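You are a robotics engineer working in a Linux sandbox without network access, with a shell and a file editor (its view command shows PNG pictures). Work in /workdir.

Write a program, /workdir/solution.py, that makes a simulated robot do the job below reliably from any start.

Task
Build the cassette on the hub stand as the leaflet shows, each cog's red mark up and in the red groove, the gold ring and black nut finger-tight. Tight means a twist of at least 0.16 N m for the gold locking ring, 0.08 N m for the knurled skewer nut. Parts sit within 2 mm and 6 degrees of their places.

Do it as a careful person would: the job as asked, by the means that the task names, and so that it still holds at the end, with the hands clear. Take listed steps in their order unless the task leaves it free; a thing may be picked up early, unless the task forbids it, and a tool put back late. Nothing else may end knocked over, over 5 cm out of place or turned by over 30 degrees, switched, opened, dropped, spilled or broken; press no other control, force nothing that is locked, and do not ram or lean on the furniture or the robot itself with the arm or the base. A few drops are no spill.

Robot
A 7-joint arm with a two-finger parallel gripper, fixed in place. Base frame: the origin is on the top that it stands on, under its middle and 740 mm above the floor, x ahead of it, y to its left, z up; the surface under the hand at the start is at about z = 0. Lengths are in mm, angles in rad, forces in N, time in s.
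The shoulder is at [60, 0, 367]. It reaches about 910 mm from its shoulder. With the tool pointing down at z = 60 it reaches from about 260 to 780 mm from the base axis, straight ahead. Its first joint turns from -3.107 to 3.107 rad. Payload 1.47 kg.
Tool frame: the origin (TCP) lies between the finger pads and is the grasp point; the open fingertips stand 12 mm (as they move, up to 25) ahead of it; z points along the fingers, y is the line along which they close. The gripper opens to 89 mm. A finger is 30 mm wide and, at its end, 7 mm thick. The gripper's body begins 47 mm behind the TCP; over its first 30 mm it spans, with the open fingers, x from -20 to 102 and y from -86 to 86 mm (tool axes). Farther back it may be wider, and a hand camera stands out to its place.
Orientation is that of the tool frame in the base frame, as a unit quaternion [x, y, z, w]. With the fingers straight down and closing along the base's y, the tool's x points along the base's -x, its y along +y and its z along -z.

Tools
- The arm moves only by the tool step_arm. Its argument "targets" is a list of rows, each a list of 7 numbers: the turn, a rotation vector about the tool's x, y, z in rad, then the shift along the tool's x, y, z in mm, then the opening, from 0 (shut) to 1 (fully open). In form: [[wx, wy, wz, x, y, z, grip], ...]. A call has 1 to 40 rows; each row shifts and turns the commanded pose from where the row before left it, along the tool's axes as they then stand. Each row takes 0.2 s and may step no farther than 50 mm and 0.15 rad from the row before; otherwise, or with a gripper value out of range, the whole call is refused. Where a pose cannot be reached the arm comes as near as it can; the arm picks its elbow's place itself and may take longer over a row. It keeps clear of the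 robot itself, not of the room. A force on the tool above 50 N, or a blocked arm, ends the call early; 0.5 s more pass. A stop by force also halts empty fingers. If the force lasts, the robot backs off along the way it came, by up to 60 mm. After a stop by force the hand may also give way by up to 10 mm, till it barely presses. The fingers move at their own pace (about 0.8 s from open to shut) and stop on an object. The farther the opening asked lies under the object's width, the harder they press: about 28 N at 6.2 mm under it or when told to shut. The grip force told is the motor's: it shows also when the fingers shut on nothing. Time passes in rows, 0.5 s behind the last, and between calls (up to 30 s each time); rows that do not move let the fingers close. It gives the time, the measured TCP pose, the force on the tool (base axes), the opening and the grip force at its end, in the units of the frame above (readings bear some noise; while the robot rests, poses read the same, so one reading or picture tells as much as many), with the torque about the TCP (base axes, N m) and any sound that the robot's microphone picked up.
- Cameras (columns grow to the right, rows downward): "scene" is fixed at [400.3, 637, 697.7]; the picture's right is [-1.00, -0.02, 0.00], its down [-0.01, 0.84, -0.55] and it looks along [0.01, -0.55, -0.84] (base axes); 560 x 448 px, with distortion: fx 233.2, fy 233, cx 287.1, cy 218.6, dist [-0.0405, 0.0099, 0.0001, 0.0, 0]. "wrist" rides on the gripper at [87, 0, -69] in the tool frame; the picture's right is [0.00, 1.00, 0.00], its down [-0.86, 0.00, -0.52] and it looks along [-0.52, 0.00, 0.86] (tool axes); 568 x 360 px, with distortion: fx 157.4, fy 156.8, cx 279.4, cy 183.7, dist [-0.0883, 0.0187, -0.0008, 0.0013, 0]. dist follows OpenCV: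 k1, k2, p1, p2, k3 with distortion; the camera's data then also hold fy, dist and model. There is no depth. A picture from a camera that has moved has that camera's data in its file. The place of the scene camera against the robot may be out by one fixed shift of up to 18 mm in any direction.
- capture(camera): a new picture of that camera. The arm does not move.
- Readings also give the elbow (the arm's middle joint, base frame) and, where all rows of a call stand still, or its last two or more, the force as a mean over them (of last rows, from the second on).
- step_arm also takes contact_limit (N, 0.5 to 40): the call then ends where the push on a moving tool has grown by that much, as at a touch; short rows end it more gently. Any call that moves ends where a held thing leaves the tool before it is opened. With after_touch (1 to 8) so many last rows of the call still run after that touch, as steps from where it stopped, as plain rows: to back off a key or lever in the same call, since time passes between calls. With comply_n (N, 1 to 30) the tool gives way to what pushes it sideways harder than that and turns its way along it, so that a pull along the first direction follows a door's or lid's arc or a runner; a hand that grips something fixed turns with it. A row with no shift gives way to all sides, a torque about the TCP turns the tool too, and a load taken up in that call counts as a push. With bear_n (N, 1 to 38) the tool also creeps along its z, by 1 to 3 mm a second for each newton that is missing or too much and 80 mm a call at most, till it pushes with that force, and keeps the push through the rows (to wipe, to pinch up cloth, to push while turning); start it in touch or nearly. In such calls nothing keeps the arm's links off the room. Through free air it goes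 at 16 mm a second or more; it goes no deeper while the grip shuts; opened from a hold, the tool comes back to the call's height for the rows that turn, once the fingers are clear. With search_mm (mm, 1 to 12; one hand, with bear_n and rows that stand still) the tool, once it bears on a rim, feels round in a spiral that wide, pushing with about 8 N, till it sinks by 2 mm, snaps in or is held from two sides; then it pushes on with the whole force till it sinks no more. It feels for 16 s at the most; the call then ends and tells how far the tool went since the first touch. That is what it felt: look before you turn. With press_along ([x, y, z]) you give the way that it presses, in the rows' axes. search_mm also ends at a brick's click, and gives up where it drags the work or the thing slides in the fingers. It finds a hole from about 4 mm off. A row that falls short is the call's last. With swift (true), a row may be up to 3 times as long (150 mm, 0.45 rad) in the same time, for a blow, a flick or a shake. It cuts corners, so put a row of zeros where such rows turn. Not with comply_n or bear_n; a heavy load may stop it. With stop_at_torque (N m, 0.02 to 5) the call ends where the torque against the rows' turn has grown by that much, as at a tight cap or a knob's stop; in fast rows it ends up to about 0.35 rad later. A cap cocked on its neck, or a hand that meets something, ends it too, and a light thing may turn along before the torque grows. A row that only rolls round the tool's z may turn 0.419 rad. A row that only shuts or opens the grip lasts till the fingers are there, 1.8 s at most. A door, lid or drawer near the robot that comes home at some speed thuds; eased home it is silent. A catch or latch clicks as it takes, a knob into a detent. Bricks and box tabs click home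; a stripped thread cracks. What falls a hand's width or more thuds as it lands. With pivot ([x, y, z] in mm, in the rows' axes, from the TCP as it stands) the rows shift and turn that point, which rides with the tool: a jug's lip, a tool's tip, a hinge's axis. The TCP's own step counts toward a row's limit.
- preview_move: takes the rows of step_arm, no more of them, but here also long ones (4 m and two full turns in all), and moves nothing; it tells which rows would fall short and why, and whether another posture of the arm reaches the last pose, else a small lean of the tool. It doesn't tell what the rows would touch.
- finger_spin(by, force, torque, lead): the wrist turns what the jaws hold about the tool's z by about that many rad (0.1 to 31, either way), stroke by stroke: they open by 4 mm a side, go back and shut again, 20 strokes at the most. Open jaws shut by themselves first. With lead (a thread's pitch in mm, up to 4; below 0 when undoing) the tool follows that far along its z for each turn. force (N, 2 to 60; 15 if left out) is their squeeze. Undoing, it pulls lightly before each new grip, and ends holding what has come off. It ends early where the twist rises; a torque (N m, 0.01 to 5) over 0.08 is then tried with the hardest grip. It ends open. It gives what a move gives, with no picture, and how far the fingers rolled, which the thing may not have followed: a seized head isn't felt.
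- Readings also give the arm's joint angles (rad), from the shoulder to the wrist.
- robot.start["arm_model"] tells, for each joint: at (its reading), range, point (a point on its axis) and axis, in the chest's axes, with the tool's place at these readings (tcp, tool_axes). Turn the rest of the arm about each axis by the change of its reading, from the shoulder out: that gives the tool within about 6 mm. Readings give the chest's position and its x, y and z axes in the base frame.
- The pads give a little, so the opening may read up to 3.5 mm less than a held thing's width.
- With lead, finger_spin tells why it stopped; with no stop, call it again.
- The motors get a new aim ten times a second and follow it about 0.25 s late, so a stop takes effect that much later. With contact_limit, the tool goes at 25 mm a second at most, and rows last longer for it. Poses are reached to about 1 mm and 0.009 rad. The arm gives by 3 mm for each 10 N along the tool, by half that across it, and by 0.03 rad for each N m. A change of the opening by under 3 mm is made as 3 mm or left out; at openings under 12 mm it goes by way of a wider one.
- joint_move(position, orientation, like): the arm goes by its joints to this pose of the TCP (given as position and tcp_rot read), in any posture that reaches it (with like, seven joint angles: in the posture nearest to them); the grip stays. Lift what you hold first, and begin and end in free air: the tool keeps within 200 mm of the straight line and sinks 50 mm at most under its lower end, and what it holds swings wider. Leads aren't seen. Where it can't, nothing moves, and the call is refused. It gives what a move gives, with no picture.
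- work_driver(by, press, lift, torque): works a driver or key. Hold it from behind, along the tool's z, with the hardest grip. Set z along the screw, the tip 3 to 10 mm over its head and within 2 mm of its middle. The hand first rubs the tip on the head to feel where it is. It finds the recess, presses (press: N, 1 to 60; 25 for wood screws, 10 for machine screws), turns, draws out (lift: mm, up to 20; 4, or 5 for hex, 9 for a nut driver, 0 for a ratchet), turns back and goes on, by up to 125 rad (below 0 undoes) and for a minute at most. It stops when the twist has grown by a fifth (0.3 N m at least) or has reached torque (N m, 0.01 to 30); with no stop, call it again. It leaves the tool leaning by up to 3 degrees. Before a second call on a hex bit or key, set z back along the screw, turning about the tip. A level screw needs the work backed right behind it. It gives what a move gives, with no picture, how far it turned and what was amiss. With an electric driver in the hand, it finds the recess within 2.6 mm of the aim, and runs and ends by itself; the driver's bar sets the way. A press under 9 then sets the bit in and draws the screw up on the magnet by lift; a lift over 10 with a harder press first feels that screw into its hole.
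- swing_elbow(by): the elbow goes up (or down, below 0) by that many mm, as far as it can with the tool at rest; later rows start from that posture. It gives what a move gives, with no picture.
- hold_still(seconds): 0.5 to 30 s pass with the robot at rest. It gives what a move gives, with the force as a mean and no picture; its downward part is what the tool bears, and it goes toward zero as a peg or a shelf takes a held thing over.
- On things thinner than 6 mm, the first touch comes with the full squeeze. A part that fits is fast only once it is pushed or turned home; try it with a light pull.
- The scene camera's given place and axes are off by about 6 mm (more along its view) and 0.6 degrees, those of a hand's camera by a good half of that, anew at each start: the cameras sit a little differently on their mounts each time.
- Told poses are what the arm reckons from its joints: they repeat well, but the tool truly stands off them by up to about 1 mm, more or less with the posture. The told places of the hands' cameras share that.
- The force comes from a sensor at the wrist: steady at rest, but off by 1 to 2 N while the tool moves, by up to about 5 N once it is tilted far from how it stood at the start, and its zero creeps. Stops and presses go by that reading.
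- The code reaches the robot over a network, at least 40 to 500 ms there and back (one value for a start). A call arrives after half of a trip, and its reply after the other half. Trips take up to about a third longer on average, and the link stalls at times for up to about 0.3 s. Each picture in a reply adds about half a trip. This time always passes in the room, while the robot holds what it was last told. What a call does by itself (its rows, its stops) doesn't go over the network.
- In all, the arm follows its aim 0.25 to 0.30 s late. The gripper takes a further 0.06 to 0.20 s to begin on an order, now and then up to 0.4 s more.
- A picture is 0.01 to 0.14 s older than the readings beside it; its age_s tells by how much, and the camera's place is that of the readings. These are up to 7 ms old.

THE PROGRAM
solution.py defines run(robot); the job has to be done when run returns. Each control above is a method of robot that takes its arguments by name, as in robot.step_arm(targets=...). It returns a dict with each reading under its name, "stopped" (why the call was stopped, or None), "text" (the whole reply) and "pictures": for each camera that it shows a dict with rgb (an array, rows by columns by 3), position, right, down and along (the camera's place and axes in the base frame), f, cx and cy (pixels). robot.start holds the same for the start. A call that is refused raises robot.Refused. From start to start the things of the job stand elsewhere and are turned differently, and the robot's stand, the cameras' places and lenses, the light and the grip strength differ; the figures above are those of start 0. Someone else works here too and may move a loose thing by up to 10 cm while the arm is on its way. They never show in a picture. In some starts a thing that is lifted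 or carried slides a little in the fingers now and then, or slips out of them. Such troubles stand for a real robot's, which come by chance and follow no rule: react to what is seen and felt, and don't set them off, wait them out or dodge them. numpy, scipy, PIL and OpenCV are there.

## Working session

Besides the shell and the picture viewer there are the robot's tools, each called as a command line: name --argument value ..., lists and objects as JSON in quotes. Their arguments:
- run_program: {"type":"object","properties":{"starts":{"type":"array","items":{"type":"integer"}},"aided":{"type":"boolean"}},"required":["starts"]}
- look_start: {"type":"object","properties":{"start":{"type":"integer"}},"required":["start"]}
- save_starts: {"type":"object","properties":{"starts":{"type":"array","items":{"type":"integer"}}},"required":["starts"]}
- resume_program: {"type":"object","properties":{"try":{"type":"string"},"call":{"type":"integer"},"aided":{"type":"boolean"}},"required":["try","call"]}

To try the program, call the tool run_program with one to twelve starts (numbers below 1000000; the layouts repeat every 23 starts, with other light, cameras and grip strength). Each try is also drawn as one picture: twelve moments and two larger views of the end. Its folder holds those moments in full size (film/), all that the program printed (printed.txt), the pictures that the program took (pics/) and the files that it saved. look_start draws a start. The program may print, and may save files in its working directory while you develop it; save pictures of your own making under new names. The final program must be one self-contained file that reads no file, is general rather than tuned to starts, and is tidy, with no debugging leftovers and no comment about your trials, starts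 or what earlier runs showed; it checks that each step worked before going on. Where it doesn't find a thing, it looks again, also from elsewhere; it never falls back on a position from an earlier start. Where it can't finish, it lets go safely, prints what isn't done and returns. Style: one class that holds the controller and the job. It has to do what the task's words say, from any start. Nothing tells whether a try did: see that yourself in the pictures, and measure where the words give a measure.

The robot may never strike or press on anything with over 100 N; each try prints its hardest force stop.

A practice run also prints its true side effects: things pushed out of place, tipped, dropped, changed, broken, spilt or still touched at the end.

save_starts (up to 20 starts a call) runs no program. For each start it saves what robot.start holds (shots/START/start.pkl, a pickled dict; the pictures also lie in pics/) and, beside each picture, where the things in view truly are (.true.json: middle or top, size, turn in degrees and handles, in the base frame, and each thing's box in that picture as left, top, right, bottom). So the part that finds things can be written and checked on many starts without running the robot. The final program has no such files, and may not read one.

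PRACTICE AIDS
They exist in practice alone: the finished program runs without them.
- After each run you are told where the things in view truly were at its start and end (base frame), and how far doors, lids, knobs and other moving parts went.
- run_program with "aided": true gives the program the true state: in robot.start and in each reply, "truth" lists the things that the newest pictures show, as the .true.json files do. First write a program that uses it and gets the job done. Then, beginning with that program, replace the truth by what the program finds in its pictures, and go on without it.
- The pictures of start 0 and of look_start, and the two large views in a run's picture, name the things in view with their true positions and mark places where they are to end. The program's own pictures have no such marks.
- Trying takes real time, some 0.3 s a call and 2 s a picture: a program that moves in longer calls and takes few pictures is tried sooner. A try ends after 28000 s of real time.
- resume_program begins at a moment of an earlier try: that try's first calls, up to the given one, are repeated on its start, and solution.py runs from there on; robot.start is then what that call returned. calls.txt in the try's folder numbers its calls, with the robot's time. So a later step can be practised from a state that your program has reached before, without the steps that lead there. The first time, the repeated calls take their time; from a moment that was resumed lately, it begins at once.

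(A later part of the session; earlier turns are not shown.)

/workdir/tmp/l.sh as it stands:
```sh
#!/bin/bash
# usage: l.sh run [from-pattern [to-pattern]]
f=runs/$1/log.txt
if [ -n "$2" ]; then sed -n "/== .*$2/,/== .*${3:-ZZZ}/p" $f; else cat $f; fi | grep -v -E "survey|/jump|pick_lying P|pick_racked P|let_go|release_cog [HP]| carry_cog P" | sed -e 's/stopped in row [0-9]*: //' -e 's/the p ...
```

```bash
cd /workdir && tmp/l.sh 023_start41 "spacer 1" "28-tooth" | sed -e 's/ e([^)]*)//' | cut -c1-130 | grep -v -E "pl/feel|pr/feel|build" | head -26; echo; for s in 35 38 43 54; do echo "$s $(grep -B2 'thread_spacer/feel' runs/023_start$s/log.txt | awk 'NR%4==1' | sed -e 's/.* H(/(/; s/ [0-9.]*).*/)/' | tr '\n' ' ')"; done;  for d in runs/023_*; do echo "${d: -2} $(grep -E 'thread_cog/' $d/log.txt | sed -e 's/.*thread_cog\/\(.\)[a-z]* H/\1/; s/).*/)/' -e 's/^f(.* \([0-9.]*\))/|\1/' | tr '\n' ' ')"; done; grep -h release_cog/feel runs/023_start{54,53}/log.txt | cut -c1-60
```

```text
== spacer 1
16 22s pl/grip P(229.3 -0.6 39.6) F(-0.7 -0.7 1.3)  g 41.2 
17 26s carry H(-0.6 0.1 174.3) F(0.3 -0.1 0.0)  g 40.8 
   TRUE cog spacer (-2.2 0.3 177.0) yaw -8.2 tilt 2 [175.0, 180.0] mine (-0.6 0.1 174.3)
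SLID spacer 1 tool (-0.9 -0.2 -3.1) yaw -8.2 tilt 2
19 27s ts H(-1.9 2.1 164.2) F(-1.3 -0.1 4.7)  g 40.8 
20 29s ts H(-1.6 0.3 163.9) F(-0.8 3.8 5.6)  g 40.8 
21 30s ts H(2.2 0.5 164.1) F(-1.8 -0.4 5.3)  g 40.8 
22 33s ts H(2.2 1.4 163.1) F(-4.4 1.0 8.5)  g 40.8 
23 34s ts/feel H(2.0 1.0 162.7)  F(-0.7 0.7 1.3)  g 40.8 STOP
   TRUE cog spacer (-3.2 1.3 158.0) yaw -15.2 tilt 41 [143.0, 174.0] mine (2.2 0.7 227.0)
== the 32-tooth cog
29 43s pr/grip P(195.5 252.0 126.9) F(0.3 0.9 0.0)  g 2.0 
30 50s carry_cog H(-0.7 -1.0 222.5) F(-0.1 -1.0 -2.2)  g 1.6 
   TRUE thirty two (4.8 0.9 211.0) yaw 1.8 tilt 0 [209.0, 212.0] mine (-0.2 0.1 211.9)
SLID the 32-tooth cog tool (-5.1 -0.9 0.4) yaw 1.8 tilt 0
33 52s tc H(0.5 -0.2 167.8) F(-0.2 -0.7 -1.7)  g 1.6 
34 54s tc/feel H(0.4 0.3 167.1) F(-0.2 -0.9 0.1)  g 1.6 STOP
35 70s tc/search H(-6.6 2.8 163.1) F(-0.6 -0.8 2.2)  g 1.6 STOP the tool went since the first touch: [-5.5, 2.2, -5.7] it sank and
TROUBLE the cog does not go on
   at cog spacer (-242.9 5.2 24.0) 0 0
   at cog spacer (-164.8 4.9 24.0) 0 0
   at twenty eight tooth cog (-211.0 256.8 70.0) 180 90
   at cog spacer (-86.8 3.6 24.0) 0 0
   at twenty four tooth cog (197.8 206.2 62.0) 180 90
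   at cog spacer (-8.7 3.3 24.0) 0 0

35 (-0.5 -0.2) (1.0 0.0) (0.8 -0.1) (1.0 -0.1) (1.1 0.1) (-1.7 0.4) (-1.7 -0.1) 
38 (0.5 -0.6) (-0.9 -0.5) (0.5 -0.4) (-0.4 -0.6) (0.5 -0.6) (0.0 -0.6) (-0.3 0.5) 
43 (-1.1 -0.6) (-1.8 -0.3) (-1.2 -0.6) (0.5 0.1) (-1.0 -0.2) (0.3 0.2) (-0.3 -0.3) 
54 (-0.1 0.1) (0.0 0.0) (0.1 0.4) (-0.0 0.2) (0.2 -0.1) (-0.1 0.4) (-0.3 0.1) 
35 |163.6 s(-2.6 -1.0 162.3) |163.4 s(-3.7 0.4 142.6) |163.5 s(-3.1 -0.2 147.9) |159.3 |159.0 |163.0 s(-3.9 -0.1 161.6) 
36 |163.8 s(0.5 -1.3 129.3) |158.9 |160.3 |158.7 |159.3 |162.7 s(-0.8 -0.6 162.3) 
37 |158.7 |159.0 |158.0 |159.5 |159.3 |162.7 s(0.4 0.7 162.3) 
38 |158.8 |158.5 |158.2 |158.9 |164.5 s(-0.5 -0.6 158.4) |163.5 s(-1.4 -7.2 163.7) 
39 |163.1 s(-0.5 1.1 130.2) |159.2 |163.5 s(0.1 0.0 148.5) |158.6 |159.2 |162.9 s(0.2 0.3 161.7) 
40 |158.5 |162.9 s(-0.4 0.7 142.9) |158.3 |158.9 |160.6 |162.4 s(-0.9 0.1 162.7) 
41 |167.1 s(-6.6 2.8 163.1) |167.0 s(-10.1 -3.2 163.7) |173.3 s(3.3 1.8 172.2) |176.8 s(3.8 1.9 177.1) |173.8 s(2.9 -3.9 179.1) |175.3 s(0.2 -5.4 170.2) 
43 |164.3 s(-0.9 0.1 129.8) |162.8 s(-0.4 -0.2 144.6) |158.5 |159.1 |159.1 |162.9 s(-1.0 -6.7 162.0) 
44 |162.8 s(0.5 -0.7 130.3) |163.1 s(-0.4 -0.4 143.3) |162.5 s(-1.0 -0.5 148.9) |159.6 |162.9 s(-0.1 -0.4 157.2) |163.7 s(-0.4 -0.0 162.6) 
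47 |158.1 |164.3 s(-0.6 -0.5 143.9) |158.7 |159.4 |159.1 |162.5 s(-1.1 -0.5 162.4) 
53 |158.7 |158.6 |158.8 |159.1 |159.1 |163.6 s(-0.2 0.2 162.3) 
54 |163.3 s(-0.5 0.5 129.2) |163.2 s(-1.6 1.1 142.4) |163.2 s(-1.4 1.2 148.0) |159.1 |159.4 |162.3 s(-0.6 1.0 161.3) 
35 76s release_cog/feel H(-0.6 0.6 129.2) e(-0.1 0.1 3.8) F(
61 135s release_cog/feel H(-1.5 1.1 142.7)  F(-2.0 -0.6 2.7)
88 192s release_cog/feel H(-1.3 1.2 147.9)  F(-1.5 -0.5 2.3)
113 244s release_cog/feel H(-1.1 1.1 152.8)  F(-1.2 -1.7 1.3
138 294s release_cog/feel H(-1.5 0.7 157.8)  F(-1.2 -1.6 0.7
165 364s release_cog/feel H(-0.6 0.9 161.8)  F(1.9 -1.4 1.7)
35 74s release_cog/feel H(0.0 -0.1 129.5) e(0.1 -0.1 3.6) F(
62 131s release_cog/feel H(-0.1 0.2 144.9)  F(-0.1 0.9 1.7) 
87 185s release_cog/feel H(0.0 -0.2 148.9)  F(0.5 1.0 1.1)  
112 238s release_cog/feel H(-0.2 0.3 153.0)  F(0.3 1.3 1.6) 
137 290s release_cog/feel H(-0.1 0.0 157.6)  F(0.3 1.2 2.4) 
```

```bash
cd /workdir && wc -l dev/main.py dev/wrap.py && sed -n 1,400p dev/main.py
```

```text
  694 dev/main.py
   60 dev/wrap.py
  754 total
"""Build a bicycle cassette on the hub stand.

All places are in the frame of the kit's board: the origin lies on the table under the
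middle spacer peg, x runs along the row of pegs, y points to the hub and z is up.
Lengths are in mm and angles in degrees unless a name says otherwise.
"""
from types import SimpleNamespace

import cv2
import numpy as np
from scipy.ndimage import gaussian_filter1d, map_coordinates
from scipy.optimize import least_squares
from scipy.spatial.transform import Rotation

X, Y, Z = np.eye(3)
FLAT = np.eye(3)
FULL_OPENING = 88.9
WRIST_END = 2.8

BOARD_TOP = 12.0
PEGS = np.array([[x, 0.0, 23.5] for x in range(234, -235, -78)])
HUB = np.array([0.0, 191.9, 0.0])
PITCH = 1.0
SEAT, RIM, CLEAR = 126.0, 163.0, 240.0
# teeth: middle of the cog in its rack, tip radius
RACKED = {32: ((205, 252, 78.4), 66.5), 28: ((-205, 252, 70.0), 58.5),
          24: ((205, 205, 62.3), 50.5), 21: ((-205, 205, 56.0), 44.5),
          18: ((-205, 158, 50.3), 38.5), 16: ((205, 158, 46.0), 34.3)}
# teeth: middle of the toothed disc, turn, the tool's turn, width, depth in the fingers, height of the disc's middle over the cog's foot
LYING = {14: ((200, 80, 21.0), -25, -12.1, 60, 18.0, 1.0),
         12: ((-200, 80, 24.0), 40, 10.0, 52, 19.5, 4.0)}
LOCKRING = np.array([-95.0, 70.0, 28.0])


def vec(*values):
    return np.array(values, float)


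def norm(v):
    return np.linalg.norm(v, axis=-1)


def rot(axis, degrees):
    return Rotation.from_rotvec(np.radians(degrees) * np.array(axis) / norm(axis)).as_matrix()


def rotvec(matrix):
    return Rotation.from_matrix(matrix).as_rotvec()


def heading(v):
    return np.degrees(np.arctan2(v[1], v[0]))


def wrap(degrees):
    return (degrees + 180) % 360 - 180


def down(yaw, pitch=0):
    """Tool axes with the fingers down and the camera toward yaw; pitch 90 lays them level."""
    return rot(Z, yaw) @ rot(X, 180 - pitch)


def at_height(point, z):
    return vec(point[0], point[1], z)


def ground(places):
    """Height of the board or the table under these places."""
    x, y = places[..., 0], places[..., 1]
    return BOARD_TOP * ((abs(x) < 298) & (y > -31) & (y < 276))


def spokes(count, phase=0):
    angles = np.radians(phase + np.arange(count) * 360 / count)
    return np.c_[np.cos(angles), np.sin(angles), np.zeros(count)]


def grid(reach, step):
    """Level offsets on a square grid, shaped (n, 1, 3)."""
    line = np.arange(-reach, reach + 1e-6, step)
    return np.stack(np.meshgrid(line, line, [0.0]), -1).reshape(-1, 1, 3)


def make_view(picture, fit, wrist=True):
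    """A picture with its camera in the board's frame; fit = camera mount error, board pose."""
    mount = fit[:6] * wrist
    axes = np.array([picture["right"], picture["down"], picture["along"]], float).T
    board = rot(Z, fit[8])
    place = picture["position"] + axes @ mount[:3] - vec(fit[6], fit[7], 0)
    return SimpleNamespace(
        rgb=picture["rgb"], wrist=wrist, at=place @ board, dist=picture["dist"],
        axes=board.T @ axes @ Rotation.from_rotvec(mount[3:]).as_matrix(),
        f=vec(picture["f"], picture["fy"]), c=vec(picture["cx"], picture["cy"]))


def project(view, points):
    q = (points - view.at) @ view.axes
    depth = np.maximum(q[..., 2], 1e-3)
    x, y = q[..., 0] / depth, q[..., 1] / depth
    k1, k2, p1, p2, k3 = view.dist
    r = x * x + y * y
    gain = 1 + r * (k1 + r * (k2 + r * k3))
    return np.stack([x * gain + 2 * p1 * x * y + p2 * (r + 2 * x * x),
                     y * gain + 2 * p2 * x * y + p1 * (r + 2 * y * y)], -1) * view.f + view.c


def sample(image, view, points):
    pixels = np.clip(project(view, points), -1, 1000)
    return map_coordinates(image, [pixels[..., 1], pixels[..., 0]], order=1, mode="nearest")


def in_sight(view, points):
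    """Which points lie in the picture and are not hidden by the gripper."""
    q = (points - view.at) @ view.axes
    u, v = np.moveaxis(project(view, points), -1, 0)
    rows, columns = view.rgb.shape[:2]
    seen = (q[..., 2] > 0.35 * norm(q)) & (u > 4) & (u < columns - 5) & (v > 4) & (v < rows - 5)
    if view.wrist:
        aside, below = abs(u - view.c[0]), v - view.c[1] - 20
        seen &= (below < 78) & ((below < 0) | (aside < 52) | (aside > 95 + below))
    return seen


def channel(view, index):
    return np.log(view.rgb[..., index].astype(np.float32) + 25)


def band_mean(image, inner, outer):
    """Mean of the image over a ring around each pixel."""
    line = np.arange(-int(outer), int(outer) + 1)
    radius = np.hypot(*np.meshgrid(line, line))
    kernel = ((radius >= inner) & (radius <= outer)).astype(np.float32)
    return cv2.filter2D(image, -1, kernel / kernel.sum())


class CassetteBuilder:
    """Moves the arm in the board's frame and builds the cassette with it."""

    def __init__(self, robot):
        self.robot = robot
        self.model = robot.start.get("arm_model")
        self.reply = robot.start
        self.set_frame(np.zeros(9))
        self.opening = min(self.gap, FULL_OPENING)
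        self.held_at, self.held_axes = np.zeros(3), FLAT
        self.went_in = {}

    # ------------------------------------------------------------------ motion

    def set_frame(self, fit):
        self.fit = fit
        self.origin, self.board = vec(fit[6], fit[7], 0), rot(Z, fit[8])
        self.read(self.reply)
        self.aim = (self.p, self.axes)

    def read(self, reply):
        self.reply = reply
        self.p = (reply["position"] - self.origin) @ self.board
        self.axes = self.board.T @ Rotation.from_quat(reply["tcp_rot"]).as_matrix()
        self.force = vec(*reply.get("mean force", reply["force"])) @ self.board
        self.twist = reply["wrist_torque"][2]
        self.gap = reply["finger_gap"]
        self.joints = vec(*reply["joint angles"])

    def row(self, turn=(0, 0, 0), shift=(0, 0, 0)):
        return [*map(float, turn), *map(float, shift), self.opening / FULL_OPENING]

    def send(self, rows, **options):
        """Run rows; tell whether they ended early."""
        for first in range(0, len(rows), 40):
            self.read(self.robot.step_arm(targets=rows[first:first + 40], **options))
            if self.reply["stopped"] or "out of reach" in self.reply["text"]:
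                self.aim = (self.p, self.axes)
                return True
        return False

    def follow(self, legs, **options):
        """Go along legs (place, axes, mm per row); tell whether that ended early."""
        rows = []
        for place, axes, step in legs:
            start, start_axes = self.aim
            turn, shift = rotvec(start_axes.T @ axes), place - start
            count = max(1, int(np.ceil(max(norm(shift) / step, norm(turn) / 0.14) - 1e-6)))
            for k in range(count):
                now = start_axes @ Rotation.from_rotvec(turn * k / count).as_matrix()
                rows.append(self.row(turn / count, shift @ now / count))
            self.aim = (vec(*place), axes)
        return self.send(rows, **options)

    def glide(self, *legs):
        if self.follow(legs):
            raise RuntimeError(self.reply["stopped"] or "a place is out of reach")

    def feel(self, place, axes, step, limit):
        """Move until something is touched; tell whether it was."""
        touched = self.follow([(place, axes, step)], contact_limit=limit)
        if touched and "left the tool" in self.reply["text"]:
            raise RuntimeError(self.reply["stopped"])
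        return touched

    def arrive(self, *legs):
        """Glide to a pose in free air and take out any drift of the commanded pose."""
        self.glide(*legs)
        place, axes = self.aim
        if norm(self.p - place) > 1.3 or norm(rotvec(self.axes.T @ axes)) > 0.012:
            self.aim = (self.p, self.axes)
            self.glide((place, axes, 10))

    def grip(self, opening):
        self.opening = float(opening)
        self.send([self.row()])

    def forward(self, joints):
        """Tool pose and joint axes in the base frame for these joint angles."""
        turn, shift, lines = np.eye(3), vec(*self.reply["chest position"]), []
        for angle, zero, axis, point in zip(joints, *(self.model[k] for k in ("at", "axis", "point"))):
            lines.append((turn @ axis, turn @ point + shift))
            step = rot(axis, np.degrees(angle - zero))
            shift = shift + turn @ (point - step @ point)
            turn = turn @ step
        directions, points = np.swapaxes(lines, 0, 1)
        return (turn @ self.model["tcp"] + shift, turn @ np.transpose(self.model["tool_axes"]),
                directions, points)

    def posture(self, place, axes):
        """Elbow-up joint angles for a pose."""
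        place, axes = self.origin + self.board @ place, self.board @ axes
        bearing = heading(place - 250 * axes[:, 2] - 60 * X)
        if axes[2, 2] < -0.5:
            ideal = vec(np.radians(bearing), 0.1, 0, 2, 0, 1,
                        np.radians(wrap(bearing - heading(axes[:, 0]))))
        else:
            ideal = vec(np.radians(bearing), 0.9, 0, 1.56, 1.15, 1.9, 2.2)
        low, high = np.transpose(self.model["range"])
        joints = ideal
        for k in range(40):
            tip, tool, directions, points = self.forward(joints)
            error = np.r_[(place - tip) / 300, rotvec(axes @ tool.T)]
            jacobian = np.r_[np.cross(directions, tip - points).T / 300, directions.T]
            inverse = jacobian.T @ np.linalg.inv(jacobian @ jacobian.T + 1e-3 * np.eye(6))
            step = inverse @ error + 0.2 * (k < 25) * (np.eye(7) - inverse @ jacobian) @ (ideal - joints)
            joints = np.clip(joints + step / max(1, abs(step).max() / 0.3), low + 0.05, high - 0.05)
        return joints

    def jump(self, place, axes):
        """Go to a pose by the joints, which also sets the elbow upright."""
        self.read(self.robot.joint_move(
            position=(self.origin + self.board @ place).tolist(),
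            orientation=Rotation.from_matrix(self.board @ axes).as_quat().tolist(),
            like=self.posture(place, axes).tolist()))
        self.aim = (place, axes)
        if self.reply["stopped"]:
            self.aim = (self.p, self.axes)
            raise RuntimeError(self.reply["stopped"])

    # ------------------------------------------------------------------ vision

    def picture(self, camera="wrist"):
        return self.robot.capture(camera=camera)["pictures"][camera]

    def look(self):
        return make_view(self.picture(), self.fit)

    @staticmethod
    def spot_board(picture, wrist):
        """(score, x, y, yaw) of the row of spacers that has the blue stand beside it."""
        view = make_view(picture, np.zeros(9), wrist)
        places = (vec(300, 0, PEGS[0, 2]) + grid(800, 2)).reshape(801, 801, 3)
        red = channel(view, 0)
        blueness = channel(view, 2) - red
        plan = sample(red, view, places)
        inside, band, outside = (band_mean(plan, *r) for r in ((0, 6.5), (8.5, 10.5), (12.5, 15.5)))
        ring = (np.minimum(inside, outside) - band) * in_sight(view, places)
        peaks = (ring > 0.11) & (ring == cv2.dilate(ring, np.ones((15, 15))))
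        rings = places[peaks][np.argsort(-ring[peaks])[:60]]
        best = (0, 0, 0, 0)
        for first, second in np.argwhere(abs(norm(rings[:, None] - rings) - 156) < 9):
            for k in range(5):
                row = rings[first] + np.outer(np.arange(7) - k, rings[second] - rings[first]) / 2
                distance = norm(row[:, None] - rings)
                hit = distance.min(1) < 9
                if hit.sum() < 4:
                    continue
                along, middle = np.polyfit(PEGS[hit, 0], rings[distance.argmin(1)[hit]], 1)
                board = rot(Z, heading(along))
                stand = middle + (HUB + grid(55, 11)[:, 0]) @ board.T
                wood = np.median(sample(blueness, view, middle + (PEGS[1:] * X + [39, 25, 0]) @ board.T))
                blue = np.mean((sample(blueness, view, stand) > wood + 0.3) & in_sight(view, stand))
                if blue > 0.1:
                    best = max(best, (hit.sum() + 2 * blue, *middle[:2], heading(along)))
        return best

    @staticmethod
    def spot_disc(view, image, middle, radius, reach):
        """Middle of a level disc that is brighter in the image than what surrounds it."""
        rays = spokes(60)
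        pixel = norm(middle - view.at) / view.f[0]
        tries = middle + grid(reach, 0.75)
        contrast = (sample(image, view, tries + rays * (radius - pixel))
                    - sample(image, view, tries + rays * (radius + pixel)))
        middle = tries[contrast.mean(1).argmax(), 0]
        across = np.linspace(-2.5, 2.5, 41) * pixel
        terms = np.c_[rays[:, :2], np.ones(60)]
        for _ in range(2):
            profile = sample(image, view, middle + rays[:, None] * (radius + across)[:, None])
            edge = -gaussian_filter1d(profile, 5, axis=1, order=1, mode="nearest")
            edge = np.maximum(edge - 0.6 * edge.max(1, keepdims=True), 0)
            strength = edge.sum(1) + 1e-9
            offset = edge @ across / strength
            weight = trust = np.minimum(strength / np.median(strength), 1)
            for _ in range(4):
                change = np.linalg.lstsq(terms * weight[:, None], offset * weight, rcond=None)[0]
                weight = trust / np.hypot(1, (terms @ change - offset) * 4 / pixel)
            middle = middle + at_height(change, 0)
        return middle

    @staticmethod
    def spot_spoke_holes(view, reach):
        """Pairs (place, pixel) for the bright spoke holes in the hub's flange."""
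        holes = at_height(HUB, 118) + spokes(16) * 26.3
        seen = in_sight(view, holes)
        for z in (122, 135, 148, RIM):
            crossing = holes + (view.at - holes) * (z - 118) / (view.at[2] - 118)
            seen &= norm((crossing - HUB)[:, :2]) > 22
        holes = holes[seen]
        if len(holes) < 4:
            return []
        green = channel(view, 1)
        spots = cv2.GaussianBlur(green, (0, 0), 0.7) - cv2.GaussianBlur(green, (0, 0), 1.6)
        tries = holes + grid(reach, 0.4)
        tries = tries[np.minimum(sample(spots, view, tries), 0.15).mean(1).argmax()] + grid(1.5, 0.15)
        value = sample(spots, view, tries)
        weight = np.maximum(value - 0.6 * value.max(0), 1e-9)[..., None]
        found = project(view, (weight * tries).sum(0) / weight.sum(0))
        return [pair for pair, peak in zip(zip(holes, found), value.max(0)) if peak > 0.02]

    def adjust(self, pictures):
        """Fit the camera's mount and the board's pose to the pegs and spoke holes seen."""
        fit = self.fit
        for peg_reach, hole_reach in ((18, 0), (4, 6), (1.5, 1.5)):
            marks = []
            for picture in pictures:
                view = make_view(picture, fit)
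                pairs = [(peg, project(view, self.spot_disc(view, channel(view, 0), peg, 15.7, peg_reach)))
                         for peg in PEGS + Z / 2 if in_sight(view, peg + spokes(12) * (17 + peg_reach)).all()
                         and view.at[2] - peg[2] > 0.7 * norm(view.at - peg)]
                if hole_reach and view.at[2] > CLEAR:
                    pairs += self.spot_spoke_holes(view, hole_reach)
                if pairs:
                    marks.append((picture, *map(np.array, zip(*pairs))))

            def misses(trial):
                return np.concatenate([trial[:3] / 40, trial[3:6] * 12] + [
                    (project(make_view(picture, trial), places) - pixels).ravel()
                    for picture, places, pixels in marks])

            fit = least_squares(misses, fit, loss="soft_l1", f_scale=0.3, x_scale="jac").x
        left = abs(misses(fit))
        return fit, len(left) > 60 and np.median(left) < 0.3

    def survey(self):
        """Find the board, then measure it and the hand camera closely."""
        start = self.robot.start["pictures"]
        found = max(self.spot_board(start[name], name == "wrist") for name in ("scene", "wrist"))
        for bearing in (0, 35, -35, 70, -70):
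            if found[0] < 6:
                self.set_frame(np.zeros(9))
                self.jump(rot(Z, bearing) @ vec(520, 0, 380), down(bearing))
                found = max(self.spot_board(self.picture(name), name == "wrist") for name in ("scene", "wrist"))
            if found[0] < 6:
                continue
            self.set_frame(np.r_[np.zeros(6), found[1:]])
            self.jump(vec(0, 60, 320), down(-90))
            self.glide((vec(0, 110, 240), down(-90), 45))
            pictures = [self.picture()]
            found = self.spot_board(pictures[0], True)
            if found[0] < 6:
                continue
            self.set_frame(np.r_[np.zeros(6), found[1:]])
            for *way, yaw in (((0, 190, 228), -10), ((0, 190, 228), 70),
                              ((0, 60, 215), (0, 20, 110), 70), ((0, 40, 110), 0)):
                self.glide(*((vec(*place), down(yaw), 45) for place in way))
                pictures.append(self.picture())
            fit, sound = self.adjust(pictures)
            if sound:
                self.set_frame(fit)
                self.jump(vec(0, 10, 120), down(0))
                return
            self.glide((at_height(self.p, 320), self.axes, 45))
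            found = (0,)
        raise RuntimeError("the kit was not found")

    # ---------------------------------------------------------------- handling

    def hold(self, middle, axes):
        """Note how the part lies in the fingers, which have centred it between them."""
        self.held_at = (middle - self.p) @ self.axes * [1, 0, 1]
        self.held_axes = self.aim[1].T @ axes
```

```bash
cd /workdir && sed -n 400,760p dev/main.py
```

```text
    def over_hub(self, x, y, z, axes=FLAT):
        """Tool pose that puts the held part at this pose against the hub's axis."""
        tool = axes @ self.held_axes.T
        return HUB + [x, y, z] - tool @ self.held_at, tool

    def part(self):
        """Where the held part is, against the hub's axis."""
        return self.p + self.axes @ self.held_at - HUB

    def travel(self, place, axes, height):
        """Go to a pose by way of a height that clears what stands between."""
        start, start_axes = self.aim
        self.arrive((at_height(start, max(height, start[2])), start_axes, 45),
                    (at_height(place, max(height, place[2])), axes, 45), (place, axes, 45))

    def pick_lying(self, middle, turn, yaw, width, depth, lean=0):
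        """Take a lying part by its edges, leaning the tool further out where the reach needs it."""
        for lean in range(lean, 28, 3):
            axes = down(yaw) @ rot(Y, lean)
            place = middle - axes[:, 2] * depth
            if self.posture(place + 25 * Z, axes)[3] > 0.7:
                break
        self.opening = width + 13
        self.arrive((self.inward(place, max(self.aim[0][2], 110)), axes, 45), (place + 25 * Z, axes, 45))
        if self.feel(place, axes, 5, 6) and self.p[2] > place[2] + 2:
            raise RuntimeError("the fingers met something beside the part")
        self.grip(width - 7)
        if abs(self.gap - width) > 3:
            raise RuntimeError("the fingers did not get the part")
        self.hold(middle, rot(Z, turn))

    @staticmethod
    def inward(place, z):
        """A place above this one that is within easy reach."""
        return vec(min(place[0], 170), place[1], z)

    def carry(self, height):
        """Lift an edge-held part off its peg and bring it over the skewer down to this height."""
        place, axes = self.aim
        self.arrive((place + 12 * Z, axes, 6), (place + 30 * Z, axes, 18),
                    (self.inward(place, CLEAR), axes, 45), (*self.over_hub(0, 0, 220), 45),
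                    (*self.over_hub(0, 0, 212), 8), (*self.over_hub(0, 0, height), 20))

    def search(self, reach):
        """Let the robot feel round for the hole while it bears on the rim."""
        self.send([self.row()] * 2, bear_n=4, search_mm=reach, press_along=(-self.axes[2]).tolist())
        self.aim = (self.p, self.axes)

    def let_go(self):
        self.grip(self.gap + 8)
        self.glide((at_height(self.aim[0], CLEAR), self.aim[1], 30))

    def stack_height(self, expected):
        """Press the top cog home with the fingertips; give the tool's height at the touch."""
        self.opening = 40
        self.arrive((at_height(HUB, expected + 33), down(0), 30))
        if not self.feel(at_height(HUB, expected + 18), down(0), 1, 3):
            raise RuntimeError("the top cog is missing")
        height = self.p[2]
        self.glide((at_height(HUB, CLEAR), down(0), 30))
        return height

    # ------------------------------------------------------------------- steps

    def thread_spacer(self, way):
        """Set the spacer off-centre on the rim, so that it tips, and draw it against the hub."""
        start = -2.2 * way
        self.glide((*self.over_hub(start, 2.4, RIM + 6), 20), (*self.over_hub(start, 2.4, RIM - 0.5), 2.5))
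        z = self.part()[2] - 2
        self.glide((*self.over_hub(start, -2.4, z), 1))
        y = self.part()[1] + 0.4
        self.glide((*self.over_hub(start, y, z), 5), (*self.over_hub(-start, y, z), 1.2))
        x, y, _ = self.part()
        level = rot(Y, 6 * way)
        self.glide((*self.over_hub(x + 1.2 * way, y, z - 2, level), 0.6),
                   (*self.over_hub(x - 0.3 * way, y, z - 2.5, level), 1))
        self.feel(*self.over_hub(x - 0.3 * way, y, SEAT - 2, level), 3, 2.5)

    def fit_spacer(self, index):
        way = 1 if PEGS[index, 0] > -100 else -1
        self.pick_lying(PEGS[index], 0, 0, 41, 20.3 if index == 6 else 17.5, 6 * way)
        self.carry(RIM + 12)
        self.thread_spacer(way)
        self.let_go()

    def pick_racked(self, teeth):
        middle, radius = vec(*RACKED[teeth][0]), RACKED[teeth][1]
        axes = rot(Y, -10 if middle[0] > 0 else -5) @ down(0)
        place = middle - axes[:, 2] * (50 if teeth > 18 else 49)
        self.opening = 20
        self.travel(at_height(place, middle[2] + radius + 33), axes, CLEAR)
        if self.feel(place, axes, 5, 6):
            raise RuntimeError("the fingers met something beside the cog")
        self.grip(0)
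        if not 0.7 < self.gap < 3.5:
            raise RuntimeError("the fingers did not get the cog")
        self.hold(middle, rot(Y, -5) @ rot([0, -1, 1], 180))

    def turn_over(self, side):
        """Legs that bring a cog from upright over its rack to level over the hub."""
        ways = (((side * 115, -90, 235), rot(Y, -10) @ rot(X, 15) @ down(-50)),
                ((side * 25, -65, 255), rot(Y, -10) @ rot(X, 50) @ down(-115)))
        return [(*self.over_hub(*place, tool @ self.held_axes), 45) for place, tool in ways]

    def carry_cog(self):
        place, axes = self.aim
        self.glide((place + 30 * Z, axes, 15), (at_height(place, 250), axes, 40),
                   *self.turn_over(np.sign(place[0])), (*self.over_hub(0, 0, 222), 45))
        self.jump(*self.over_hub(0, 0, 212))

    def thread_cog(self, side):
        x, y = self.went_in.get(side, (0, 0))
        self.glide((*self.over_hub(x, y, RIM + 5), 16))
        self.feel(*self.over_hub(x, y, RIM - 4), 1, 3)
        if self.part()[2] > RIM - 1.2:
            self.search(4)
        if self.part()[2] > RIM - 1.2:
            return False
        self.went_in[side] = self.part()[:2]
        return True

    def release_cog(self, teeth):
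        self.feel(at_height(self.aim[0], SEAT), self.aim[1], 4, 3)
        self.opening = 8
        place, axes = self.aim
        self.glide(*[(place + 4 * Z, axes, 4)] * 3)
        out = place + 4 * Z - axes[:, 2] * (RACKED[teeth][1] - 18)
        self.glide((out, axes, 15), (out - 30 * axes[:, 2] + 10 * Z, axes, 30), (vec(0, 30, 240), axes, 45))
        self.jump(vec(0, 10, 130), down(0))

    def fit_racked_cog(self, teeth):
        self.pick_racked(teeth)
        self.carry_cog()
        if not self.thread_cog(np.sign(RACKED[teeth][0][0])):
            raise RuntimeError("the cog does not go on")
        self.release_cog(teeth)

    def thread_lying_cog(self, foot):
        self.feel(*self.over_hub(0, 0, RIM + foot - 7), 1, 2.5)
        if self.part()[2] > RIM + foot - 1.3:
            self.search(4)

    def fit_lying_cog(self, teeth):
        middle, turn, yaw, width, depth, foot = LYING[teeth]
        self.pick_lying(vec(*middle), turn, yaw, width, depth)
        self.carry(RIM + foot + 5)
        self.thread_lying_cog(foot)
        self.grip(self.gap + 8)
        self.glide((self.aim[0] + 14 * Z, self.aim[1], 14))
        self.floor = self.stack_height({14: 161, 12: 166}[teeth])

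    def roll(self, turn, pitch=0.0):
        """Rows that roll the tool by this many rad and advance it along a thread."""
        count = max(1, int(np.ceil(abs(turn) / 0.41)))
        feed = pitch * turn / (2 * np.pi)
        place, axes = self.aim
        self.aim = (place + feed * axes[:, 2], axes @ rot(Z, np.degrees(turn)))
        return [self.row(Z * turn / count, Z * feed / count)] * count

    def screw(self, width, torque, height, lowest):
        """Run the part under the open fingers down its thread until it takes this torque."""
        back = -np.pi / 2
        for _ in range(16):
            self.opening = width + 10
            self.send([self.row()] + self.roll(back))
            place, axes = at_height(HUB, max(height, lowest + PITCH)), down(heading(self.aim[1][:, 0]))
            if norm(self.p - place) > 1.1 or self.p[2] < lowest + PITCH - 0.5:
                self.arrive((place, axes, 5))
            slack = self.twist
            self.opening = width - 7
            turn = WRIST_END - self.joints[6]
            stopped = self.send([self.row()] + self.roll(turn, PITCH), stop_at_torque=0.6 * torque)
            if abs(self.gap - width) > 2:
                raise RuntimeError("the fingers slid off")
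            for _ in range(8 * stopped):
                if slack - self.twist >= torque:
                    return
                self.send(self.roll(0.06) + [self.row()])
            height -= PITCH * turn / (2 * np.pi)
            back = -WRIST_END - self.joints[6]
        raise RuntimeError("it does not get tight")

    def fit_lockring(self):
        self.pick_lying(LOCKRING, 0, 0, 39, 18.5)
        self.carry(181)
        self.feel(*self.over_hub(0, 0, 165), 1, 3)
        self.screw(39, 0.24, self.floor + 3, self.floor + 0.5)
        self.let_go()

    def spot_nut(self, views):
        """Places of small dark things that stand on wood, the likeliest first."""
        places = (vec(0, 110, 10) + grid(340, 2)).reshape(341, 341, 3)[65:270]
        places[..., 2] += ground(places)
        total, count = 0, 0.3
        for view in views:
            red, blue = (cv2.GaussianBlur(channel(view, k), (0, 0), 0.8) for k in (0, 2))
            around, warmth = (np.sort([sample(image, view, places + ray * 22) for ray in spokes(12)], 0)
                              for image in (red, red - blue))
            within = np.max([sample(red, view, places + ray * 5) for ray in spokes(6)], 0)
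            seen = in_sight(view, places)
            wood = warmth[3] > np.median(warmth[6][seen & (ground(places) > 0)]) - 0.12
            for z, radius in ((20, 45), (50, 40), (85, 40), (SEAT + 4, 76), (170, 30)):
                crossing = places + (view.at - places) * (z - 20) / (view.at[2] - 20)
                seen &= norm((crossing - HUB)[..., :2]) > radius
            total, count = total + (around[2] - within) * seen * wood, count + seen
        score = (total / count).astype(np.float32)
        peaks = (score > 0.15) & (score == cv2.dilate(score, np.ones((21, 21))))
        return places[peaks][np.argsort(-score[peaks])]

    @staticmethod
    def measure_nut(view, middle):
        """Middle of the nut's outline near this place, and whether it has the nut's shape."""
        red, rays, reach = channel(view, 0), spokes(48), np.arange(5, 19, 0.1)
        tries = middle + grid(22, 1)
        contrast = sample(red, view, tries + rays * 16) - sample(red, view, tries + rays * 7.5)
        middle = tries[contrast.mean(1).argmax(), 0]
        for _ in range(3):
            profile = sample(red, view, middle + rays[:, None] * reach[:, None])
            radius = reach[gaussian_filter1d(profile, 6, axis=1, order=1, mode="nearest").argmax(1)]
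            fit = least_squares(lambda shift: rays[:24, :2] @ shift - (radius[:24] - radius[24:]) / 2,
                                [0, 0], loss="soft_l1", f_scale=0.2)
            middle = middle + at_height(fit.x, 0)
        return middle, (contrast.mean(1).max() > 0.3 and np.median(abs(fit.fun)) < 0.5
                        and 10 < np.median(radius) < 13.5)

    def nut_yaw(self, middle):
        """Turn of the tool that keeps hand and camera off the cassette, the leaflet and the arm."""
        away = at_height(middle - HUB, 0)
        bearing = heading((self.origin - 60 * X) @ self.board + middle)

        def merit(yaw):
            camera = down(yaw)[:, 0]
            room = min(camera @ away + 2 * max(norm(away) - 135, 0), 100)
            return room - abs(yaw - bearing) / 50 - max(middle[1] + 110 * camera[1] - 270, 0) / 4

        return max(bearing + np.arange(-160, 161, 10), key=merit)

    def find_nut(self):
        self.opening = FULL_OPENING
        self.jump(vec(0, 100, 270), down(-90))
        views = []
        for x in (130, -130):
            self.glide((vec(x, 90, 260), down(-90), 45))
            views.append(self.look())
        for middle in self.spot_nut(views)[:3]:
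            yaw = self.nut_yaw(middle)
            self.jump(self.inward(middle, 270), down(yaw))
            self.arrive((middle + 65 * Z, down(yaw), 45))
            middle, sound = self.measure_nut(self.look(), middle)
            if sound:
                return middle, yaw
            self.glide((self.inward(middle, 270), down(yaw), 45))
        raise RuntimeError("the nut is not in sight")

    def fit_nut(self):
        middle, yaw = self.find_nut()
        self.opening = 34
        self.arrive((middle + 42 * Z, down(yaw), 8))
        self.feel(middle + 20 * Z, down(yaw), 5, 6)
        self.grip(12)
        if abs(self.gap - 19) > 2:
            raise RuntimeError("the fingers did not get the nut")
        self.hold(middle - 10 * Z, rot(Z, yaw))
        place, axes = self.aim
        self.glide((place + 12 * Z, axes, 6), (self.inward(place, 255), axes, 45))
        self.jump(*self.over_hub(0, 0, 225))
        self.arrive((*self.over_hub(0, 0, 196), 12))
        self.feel(*self.over_hub(0, 0, 170), 1.5, 2.5)
        if abs(self.part()[2] - 180) > 1.5:
            self.search(6)
        self.screw(19, 0.13, 209, 203)
        self.let_go()

    def steps(self):
        steps = [("finding the kit", self.survey, ())]
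        for index, teeth in enumerate([*RACKED, 14]):
            steps.append((f"spacer {index + 1}", self.fit_spacer, (index,)))
            steps.append((f"the {teeth}-tooth cog",
                          self.fit_racked_cog if teeth in RACKED else self.fit_lying_cog, (teeth,)))
        return steps + [("the 12-tooth cog", self.fit_lying_cog, (12,)),
                        ("the gold ring", self.fit_lockring, ()), ("the nut", self.fit_nut, ())]

    def build(self):
        steps = self.steps()
        for done, (_, action, arguments) in enumerate(steps):
            try:
                action(*arguments)
            except (RuntimeError, self.robot.Refused) as trouble:
                print(f"Stopped: {trouble}. Not done:", ", ".join(name for name, *_ in steps[done:]))
                return


def run(robot):
    CassetteBuilder(robot).build()
```

```bash
cd /workdir && cat dev/wrap.py; cat tmp/l.sh; ls runs | tail -40; ls tmp
```

```text
import pickle, sys, traceback
np.set_printoptions(suppress=True,linewidth=200)
LOG=open('log.txt','w')
def log(*a): print(*a,file=LOG,flush=True)
def fm(v,n=1): return '('+' '.join(f'{x:.{n}f}' for x in v)+')'
SKIP=('time','position','tcp_rot','force','wrist_torque','finger_gap','grasp_force','joint angles','elbow','chest position','chest axes','mean force',"joints allow a turn about the tool's z of")
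HOMES=[*PEGS,*[vec(*v[0]) for v in [*RACKED.values(),*LYING.values()]],vec(-95,70,25)]
class Dev(CassetteBuilder):
    n=0; truth=None; tag=''
    def read(s,o):
        new=o is not getattr(s,'reply',None); super().read(o)
        if not new: return
        s.n+=1
        st=[f.name for f in traceback.extract_stack()[:-1] if f.name not in('send','follow','glide','arrive','travel')]
        near=norm(s.part()[:2])<12
        log(s.n,f"{o['time']:.0f}s",'/'.join(st[-2:]) if st[-1] in('feel','grip','jump','search') else st[-1],('H' if near else 'P')+fm(s.part() if near else s.p),'e'+fm(s.p-s.aim[0]) if norm(s.p-s.aim[0])<9 else '','F'+fm(s.force),f'T{s.twist:.2f} q7 {s.joints[6]:.1f}' if 'screw' in st else '','g',o['finger_gap'],'STOP' if o['stopped'] else '',*[l.replace('the commanded pose is now the measured one','=M')[:150] for l in o['text'].split('\n') if l.split(':')[0] not in SKIP and 'as much as was asked' not in l])
    def picture(s,camera='wrist'):
        o=s.robot.capture(camera=camera); s.n+=1; s.truth=o.get('truth'); r=o['pictures'][camera]
        pickle.dump(dict(raw=r,camera=camera,fit=s.fit,p=s.p,R=s.axes,truth=s.truth,gap=s.gap,tag=s.tag,by=traceback.extract_stack()[-3].name),open(f'p{s.n:03d}.pkl','wb')); return r
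    def things(s,name):
        return [(t,(np.array(t['centre'])-s.origin)@s.board) for t in s.truth or [] if name in t['name']]
    def tru(s,name,zmin=110,cam='wrist'):
        if 'truth' not in s.robot.start: return
        s.picture(cam)
        for t,c in s.things(name):
            if c[2]>zmin: log('   TRUE',t['name'].replace(' tooth cog',''),fm(c-HUB),'yaw',round(wrap(t['yaw']-s.fit[8]),1),'tilt',t['tilt'],t['foot_top_z'],'mine',fm(s.part()))
    def survey(s):
        super().survey(); log('fit',fm(s.fit,3)); pickle.dump((s.fit,s.model),open('state.pkl','wb'))
    def carry(s,h):
        super().carry(h); s.tru('',h-9); s.cheat(h-9)
    def cheat(s,z):
        for t,c in s.things(''):
            d=c-HUB-s.part()+Z*{'twel':1.5,'gold':3}.get(t['name'][:4],0)
            if c[2]>z and 2.2<norm(d)<15:
                log('SLID',s.tag,'tool',fm(d@s.axes),'yaw',round(wrap(t['yaw']-s.fit[8]),1),'tilt',t['tilt']); s.held_at=s.held_at+d@s.axes*[1,0,1]
                if 'tooth' in t['name']: s.held_axes=s.aim[1].T@rot(Z,t['yaw']-s.fit[8])
    def carry_cog(s):
        super().carry_cog(); s.tru('cog',200); [c for t,c in s.things('cog') if c[2]>200] or s.tru('cog',200,'scene'); s.cheat(200)
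    def let_go(s):
        super().let_go(); s.tru('',s.z0)
    def screw(s,*a):
        s.tru('ring' if a[0]>30 else 'nut'); super().screw(*a); s.tru('ring' if a[0]>30 else 'nut')
    def find_nut(s):
        r=super().find_nut(); log('NUT',fm(r[0]),r[1],[fm(c) for t,c in s.things('nut')]); return r
    def build(s):
        for name,action,args in s.steps():
            if not s.want(name): continue
            log('==',name); s.tag=name; s.z0=123.5+5*args[0] if 'spacer' in name else 153
            try: action(*args)
            except (RuntimeError,s.robot.Refused) as e:
                log('TROUBLE',e); s.opening=s.gap+8 if s.gap>30 else 30
                s.send([s.row()]*4); s.aim=(s.p,s.axes)
                s.follow([(s.p-s.axes[:,2]*50,s.axes,15),(at_height(s.p-s.axes[:,2]*50,260),s.axes,30),(vec(0,30,260),s.axes,45)])
                s.opening=88.9; s.jump(vec(0,60,260),down(-90)); s.grip(88.9); s.picture('scene'); T=s.truth or []; s.picture(); s.truth=(s.truth or [])+T
                for t,c in s.things(''): c[2]<120 and min(norm(c-k) for k in HOMES)>2.5 and log('   at',t['name'],fm(c),round(wrap(t['yaw']-s.fit[8])),t['tilt'])
                s.jump(vec(0,60,260),down(0))
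    def want(s,name): return True
def run(robot): Dev(robot).build()
#!/bin/bash
# usage: l.sh run [from-pattern [to-pattern]]
f=runs/$1/log.txt
if [ -n "$2" ]; then sed -n "/== .*$2/,/== .*${3:-ZZZ}/p" $f; else cat $f; fi | grep -v -E "survey|/jump|pick_lying P|pick_racked P|let_go|release_cog [HP]| carry_cog P" | sed -e 's/stopped in row [0-9]*: //' -e 's/the push on the tool grew by[^;]*/touch/' -e 's/thread_spacer/ts/; s/pick_lying/pl/; s/pick_racked/pr/; s/thread_cog/tc/; s/thread_lying_cog/tl/' | cut -c1-170
011_start10
012_start10
013_start10
014_start10
015_start10
016_start10
017_start10
018_start10
019_start10
020_start1
020_start10
020_start2
020_start3
020_start6
020_start7
020_start8
021_start1
021_start2
021_start3
021_start31
021_start33
021_start4
021_start5
021_start7
022_start23
022_start26
022_start27
022_start42
023_start35
023_start36
023_start37
023_start38
023_start39
023_start40
023_start41
023_start43
023_start44
023_start47
023_start53
023_start54
X.npy
coarse.py
kin.py
kin2.py
l.py
l.sh
lg.sh
m.png
m.py
mont.py
nutfit.py
nuts.py
pics1.pkl
pics10.pkl
pics7.pkl
sc0.png
sc1.png
st10.pkl
t.py
t2.py
v.png
v2.png
```

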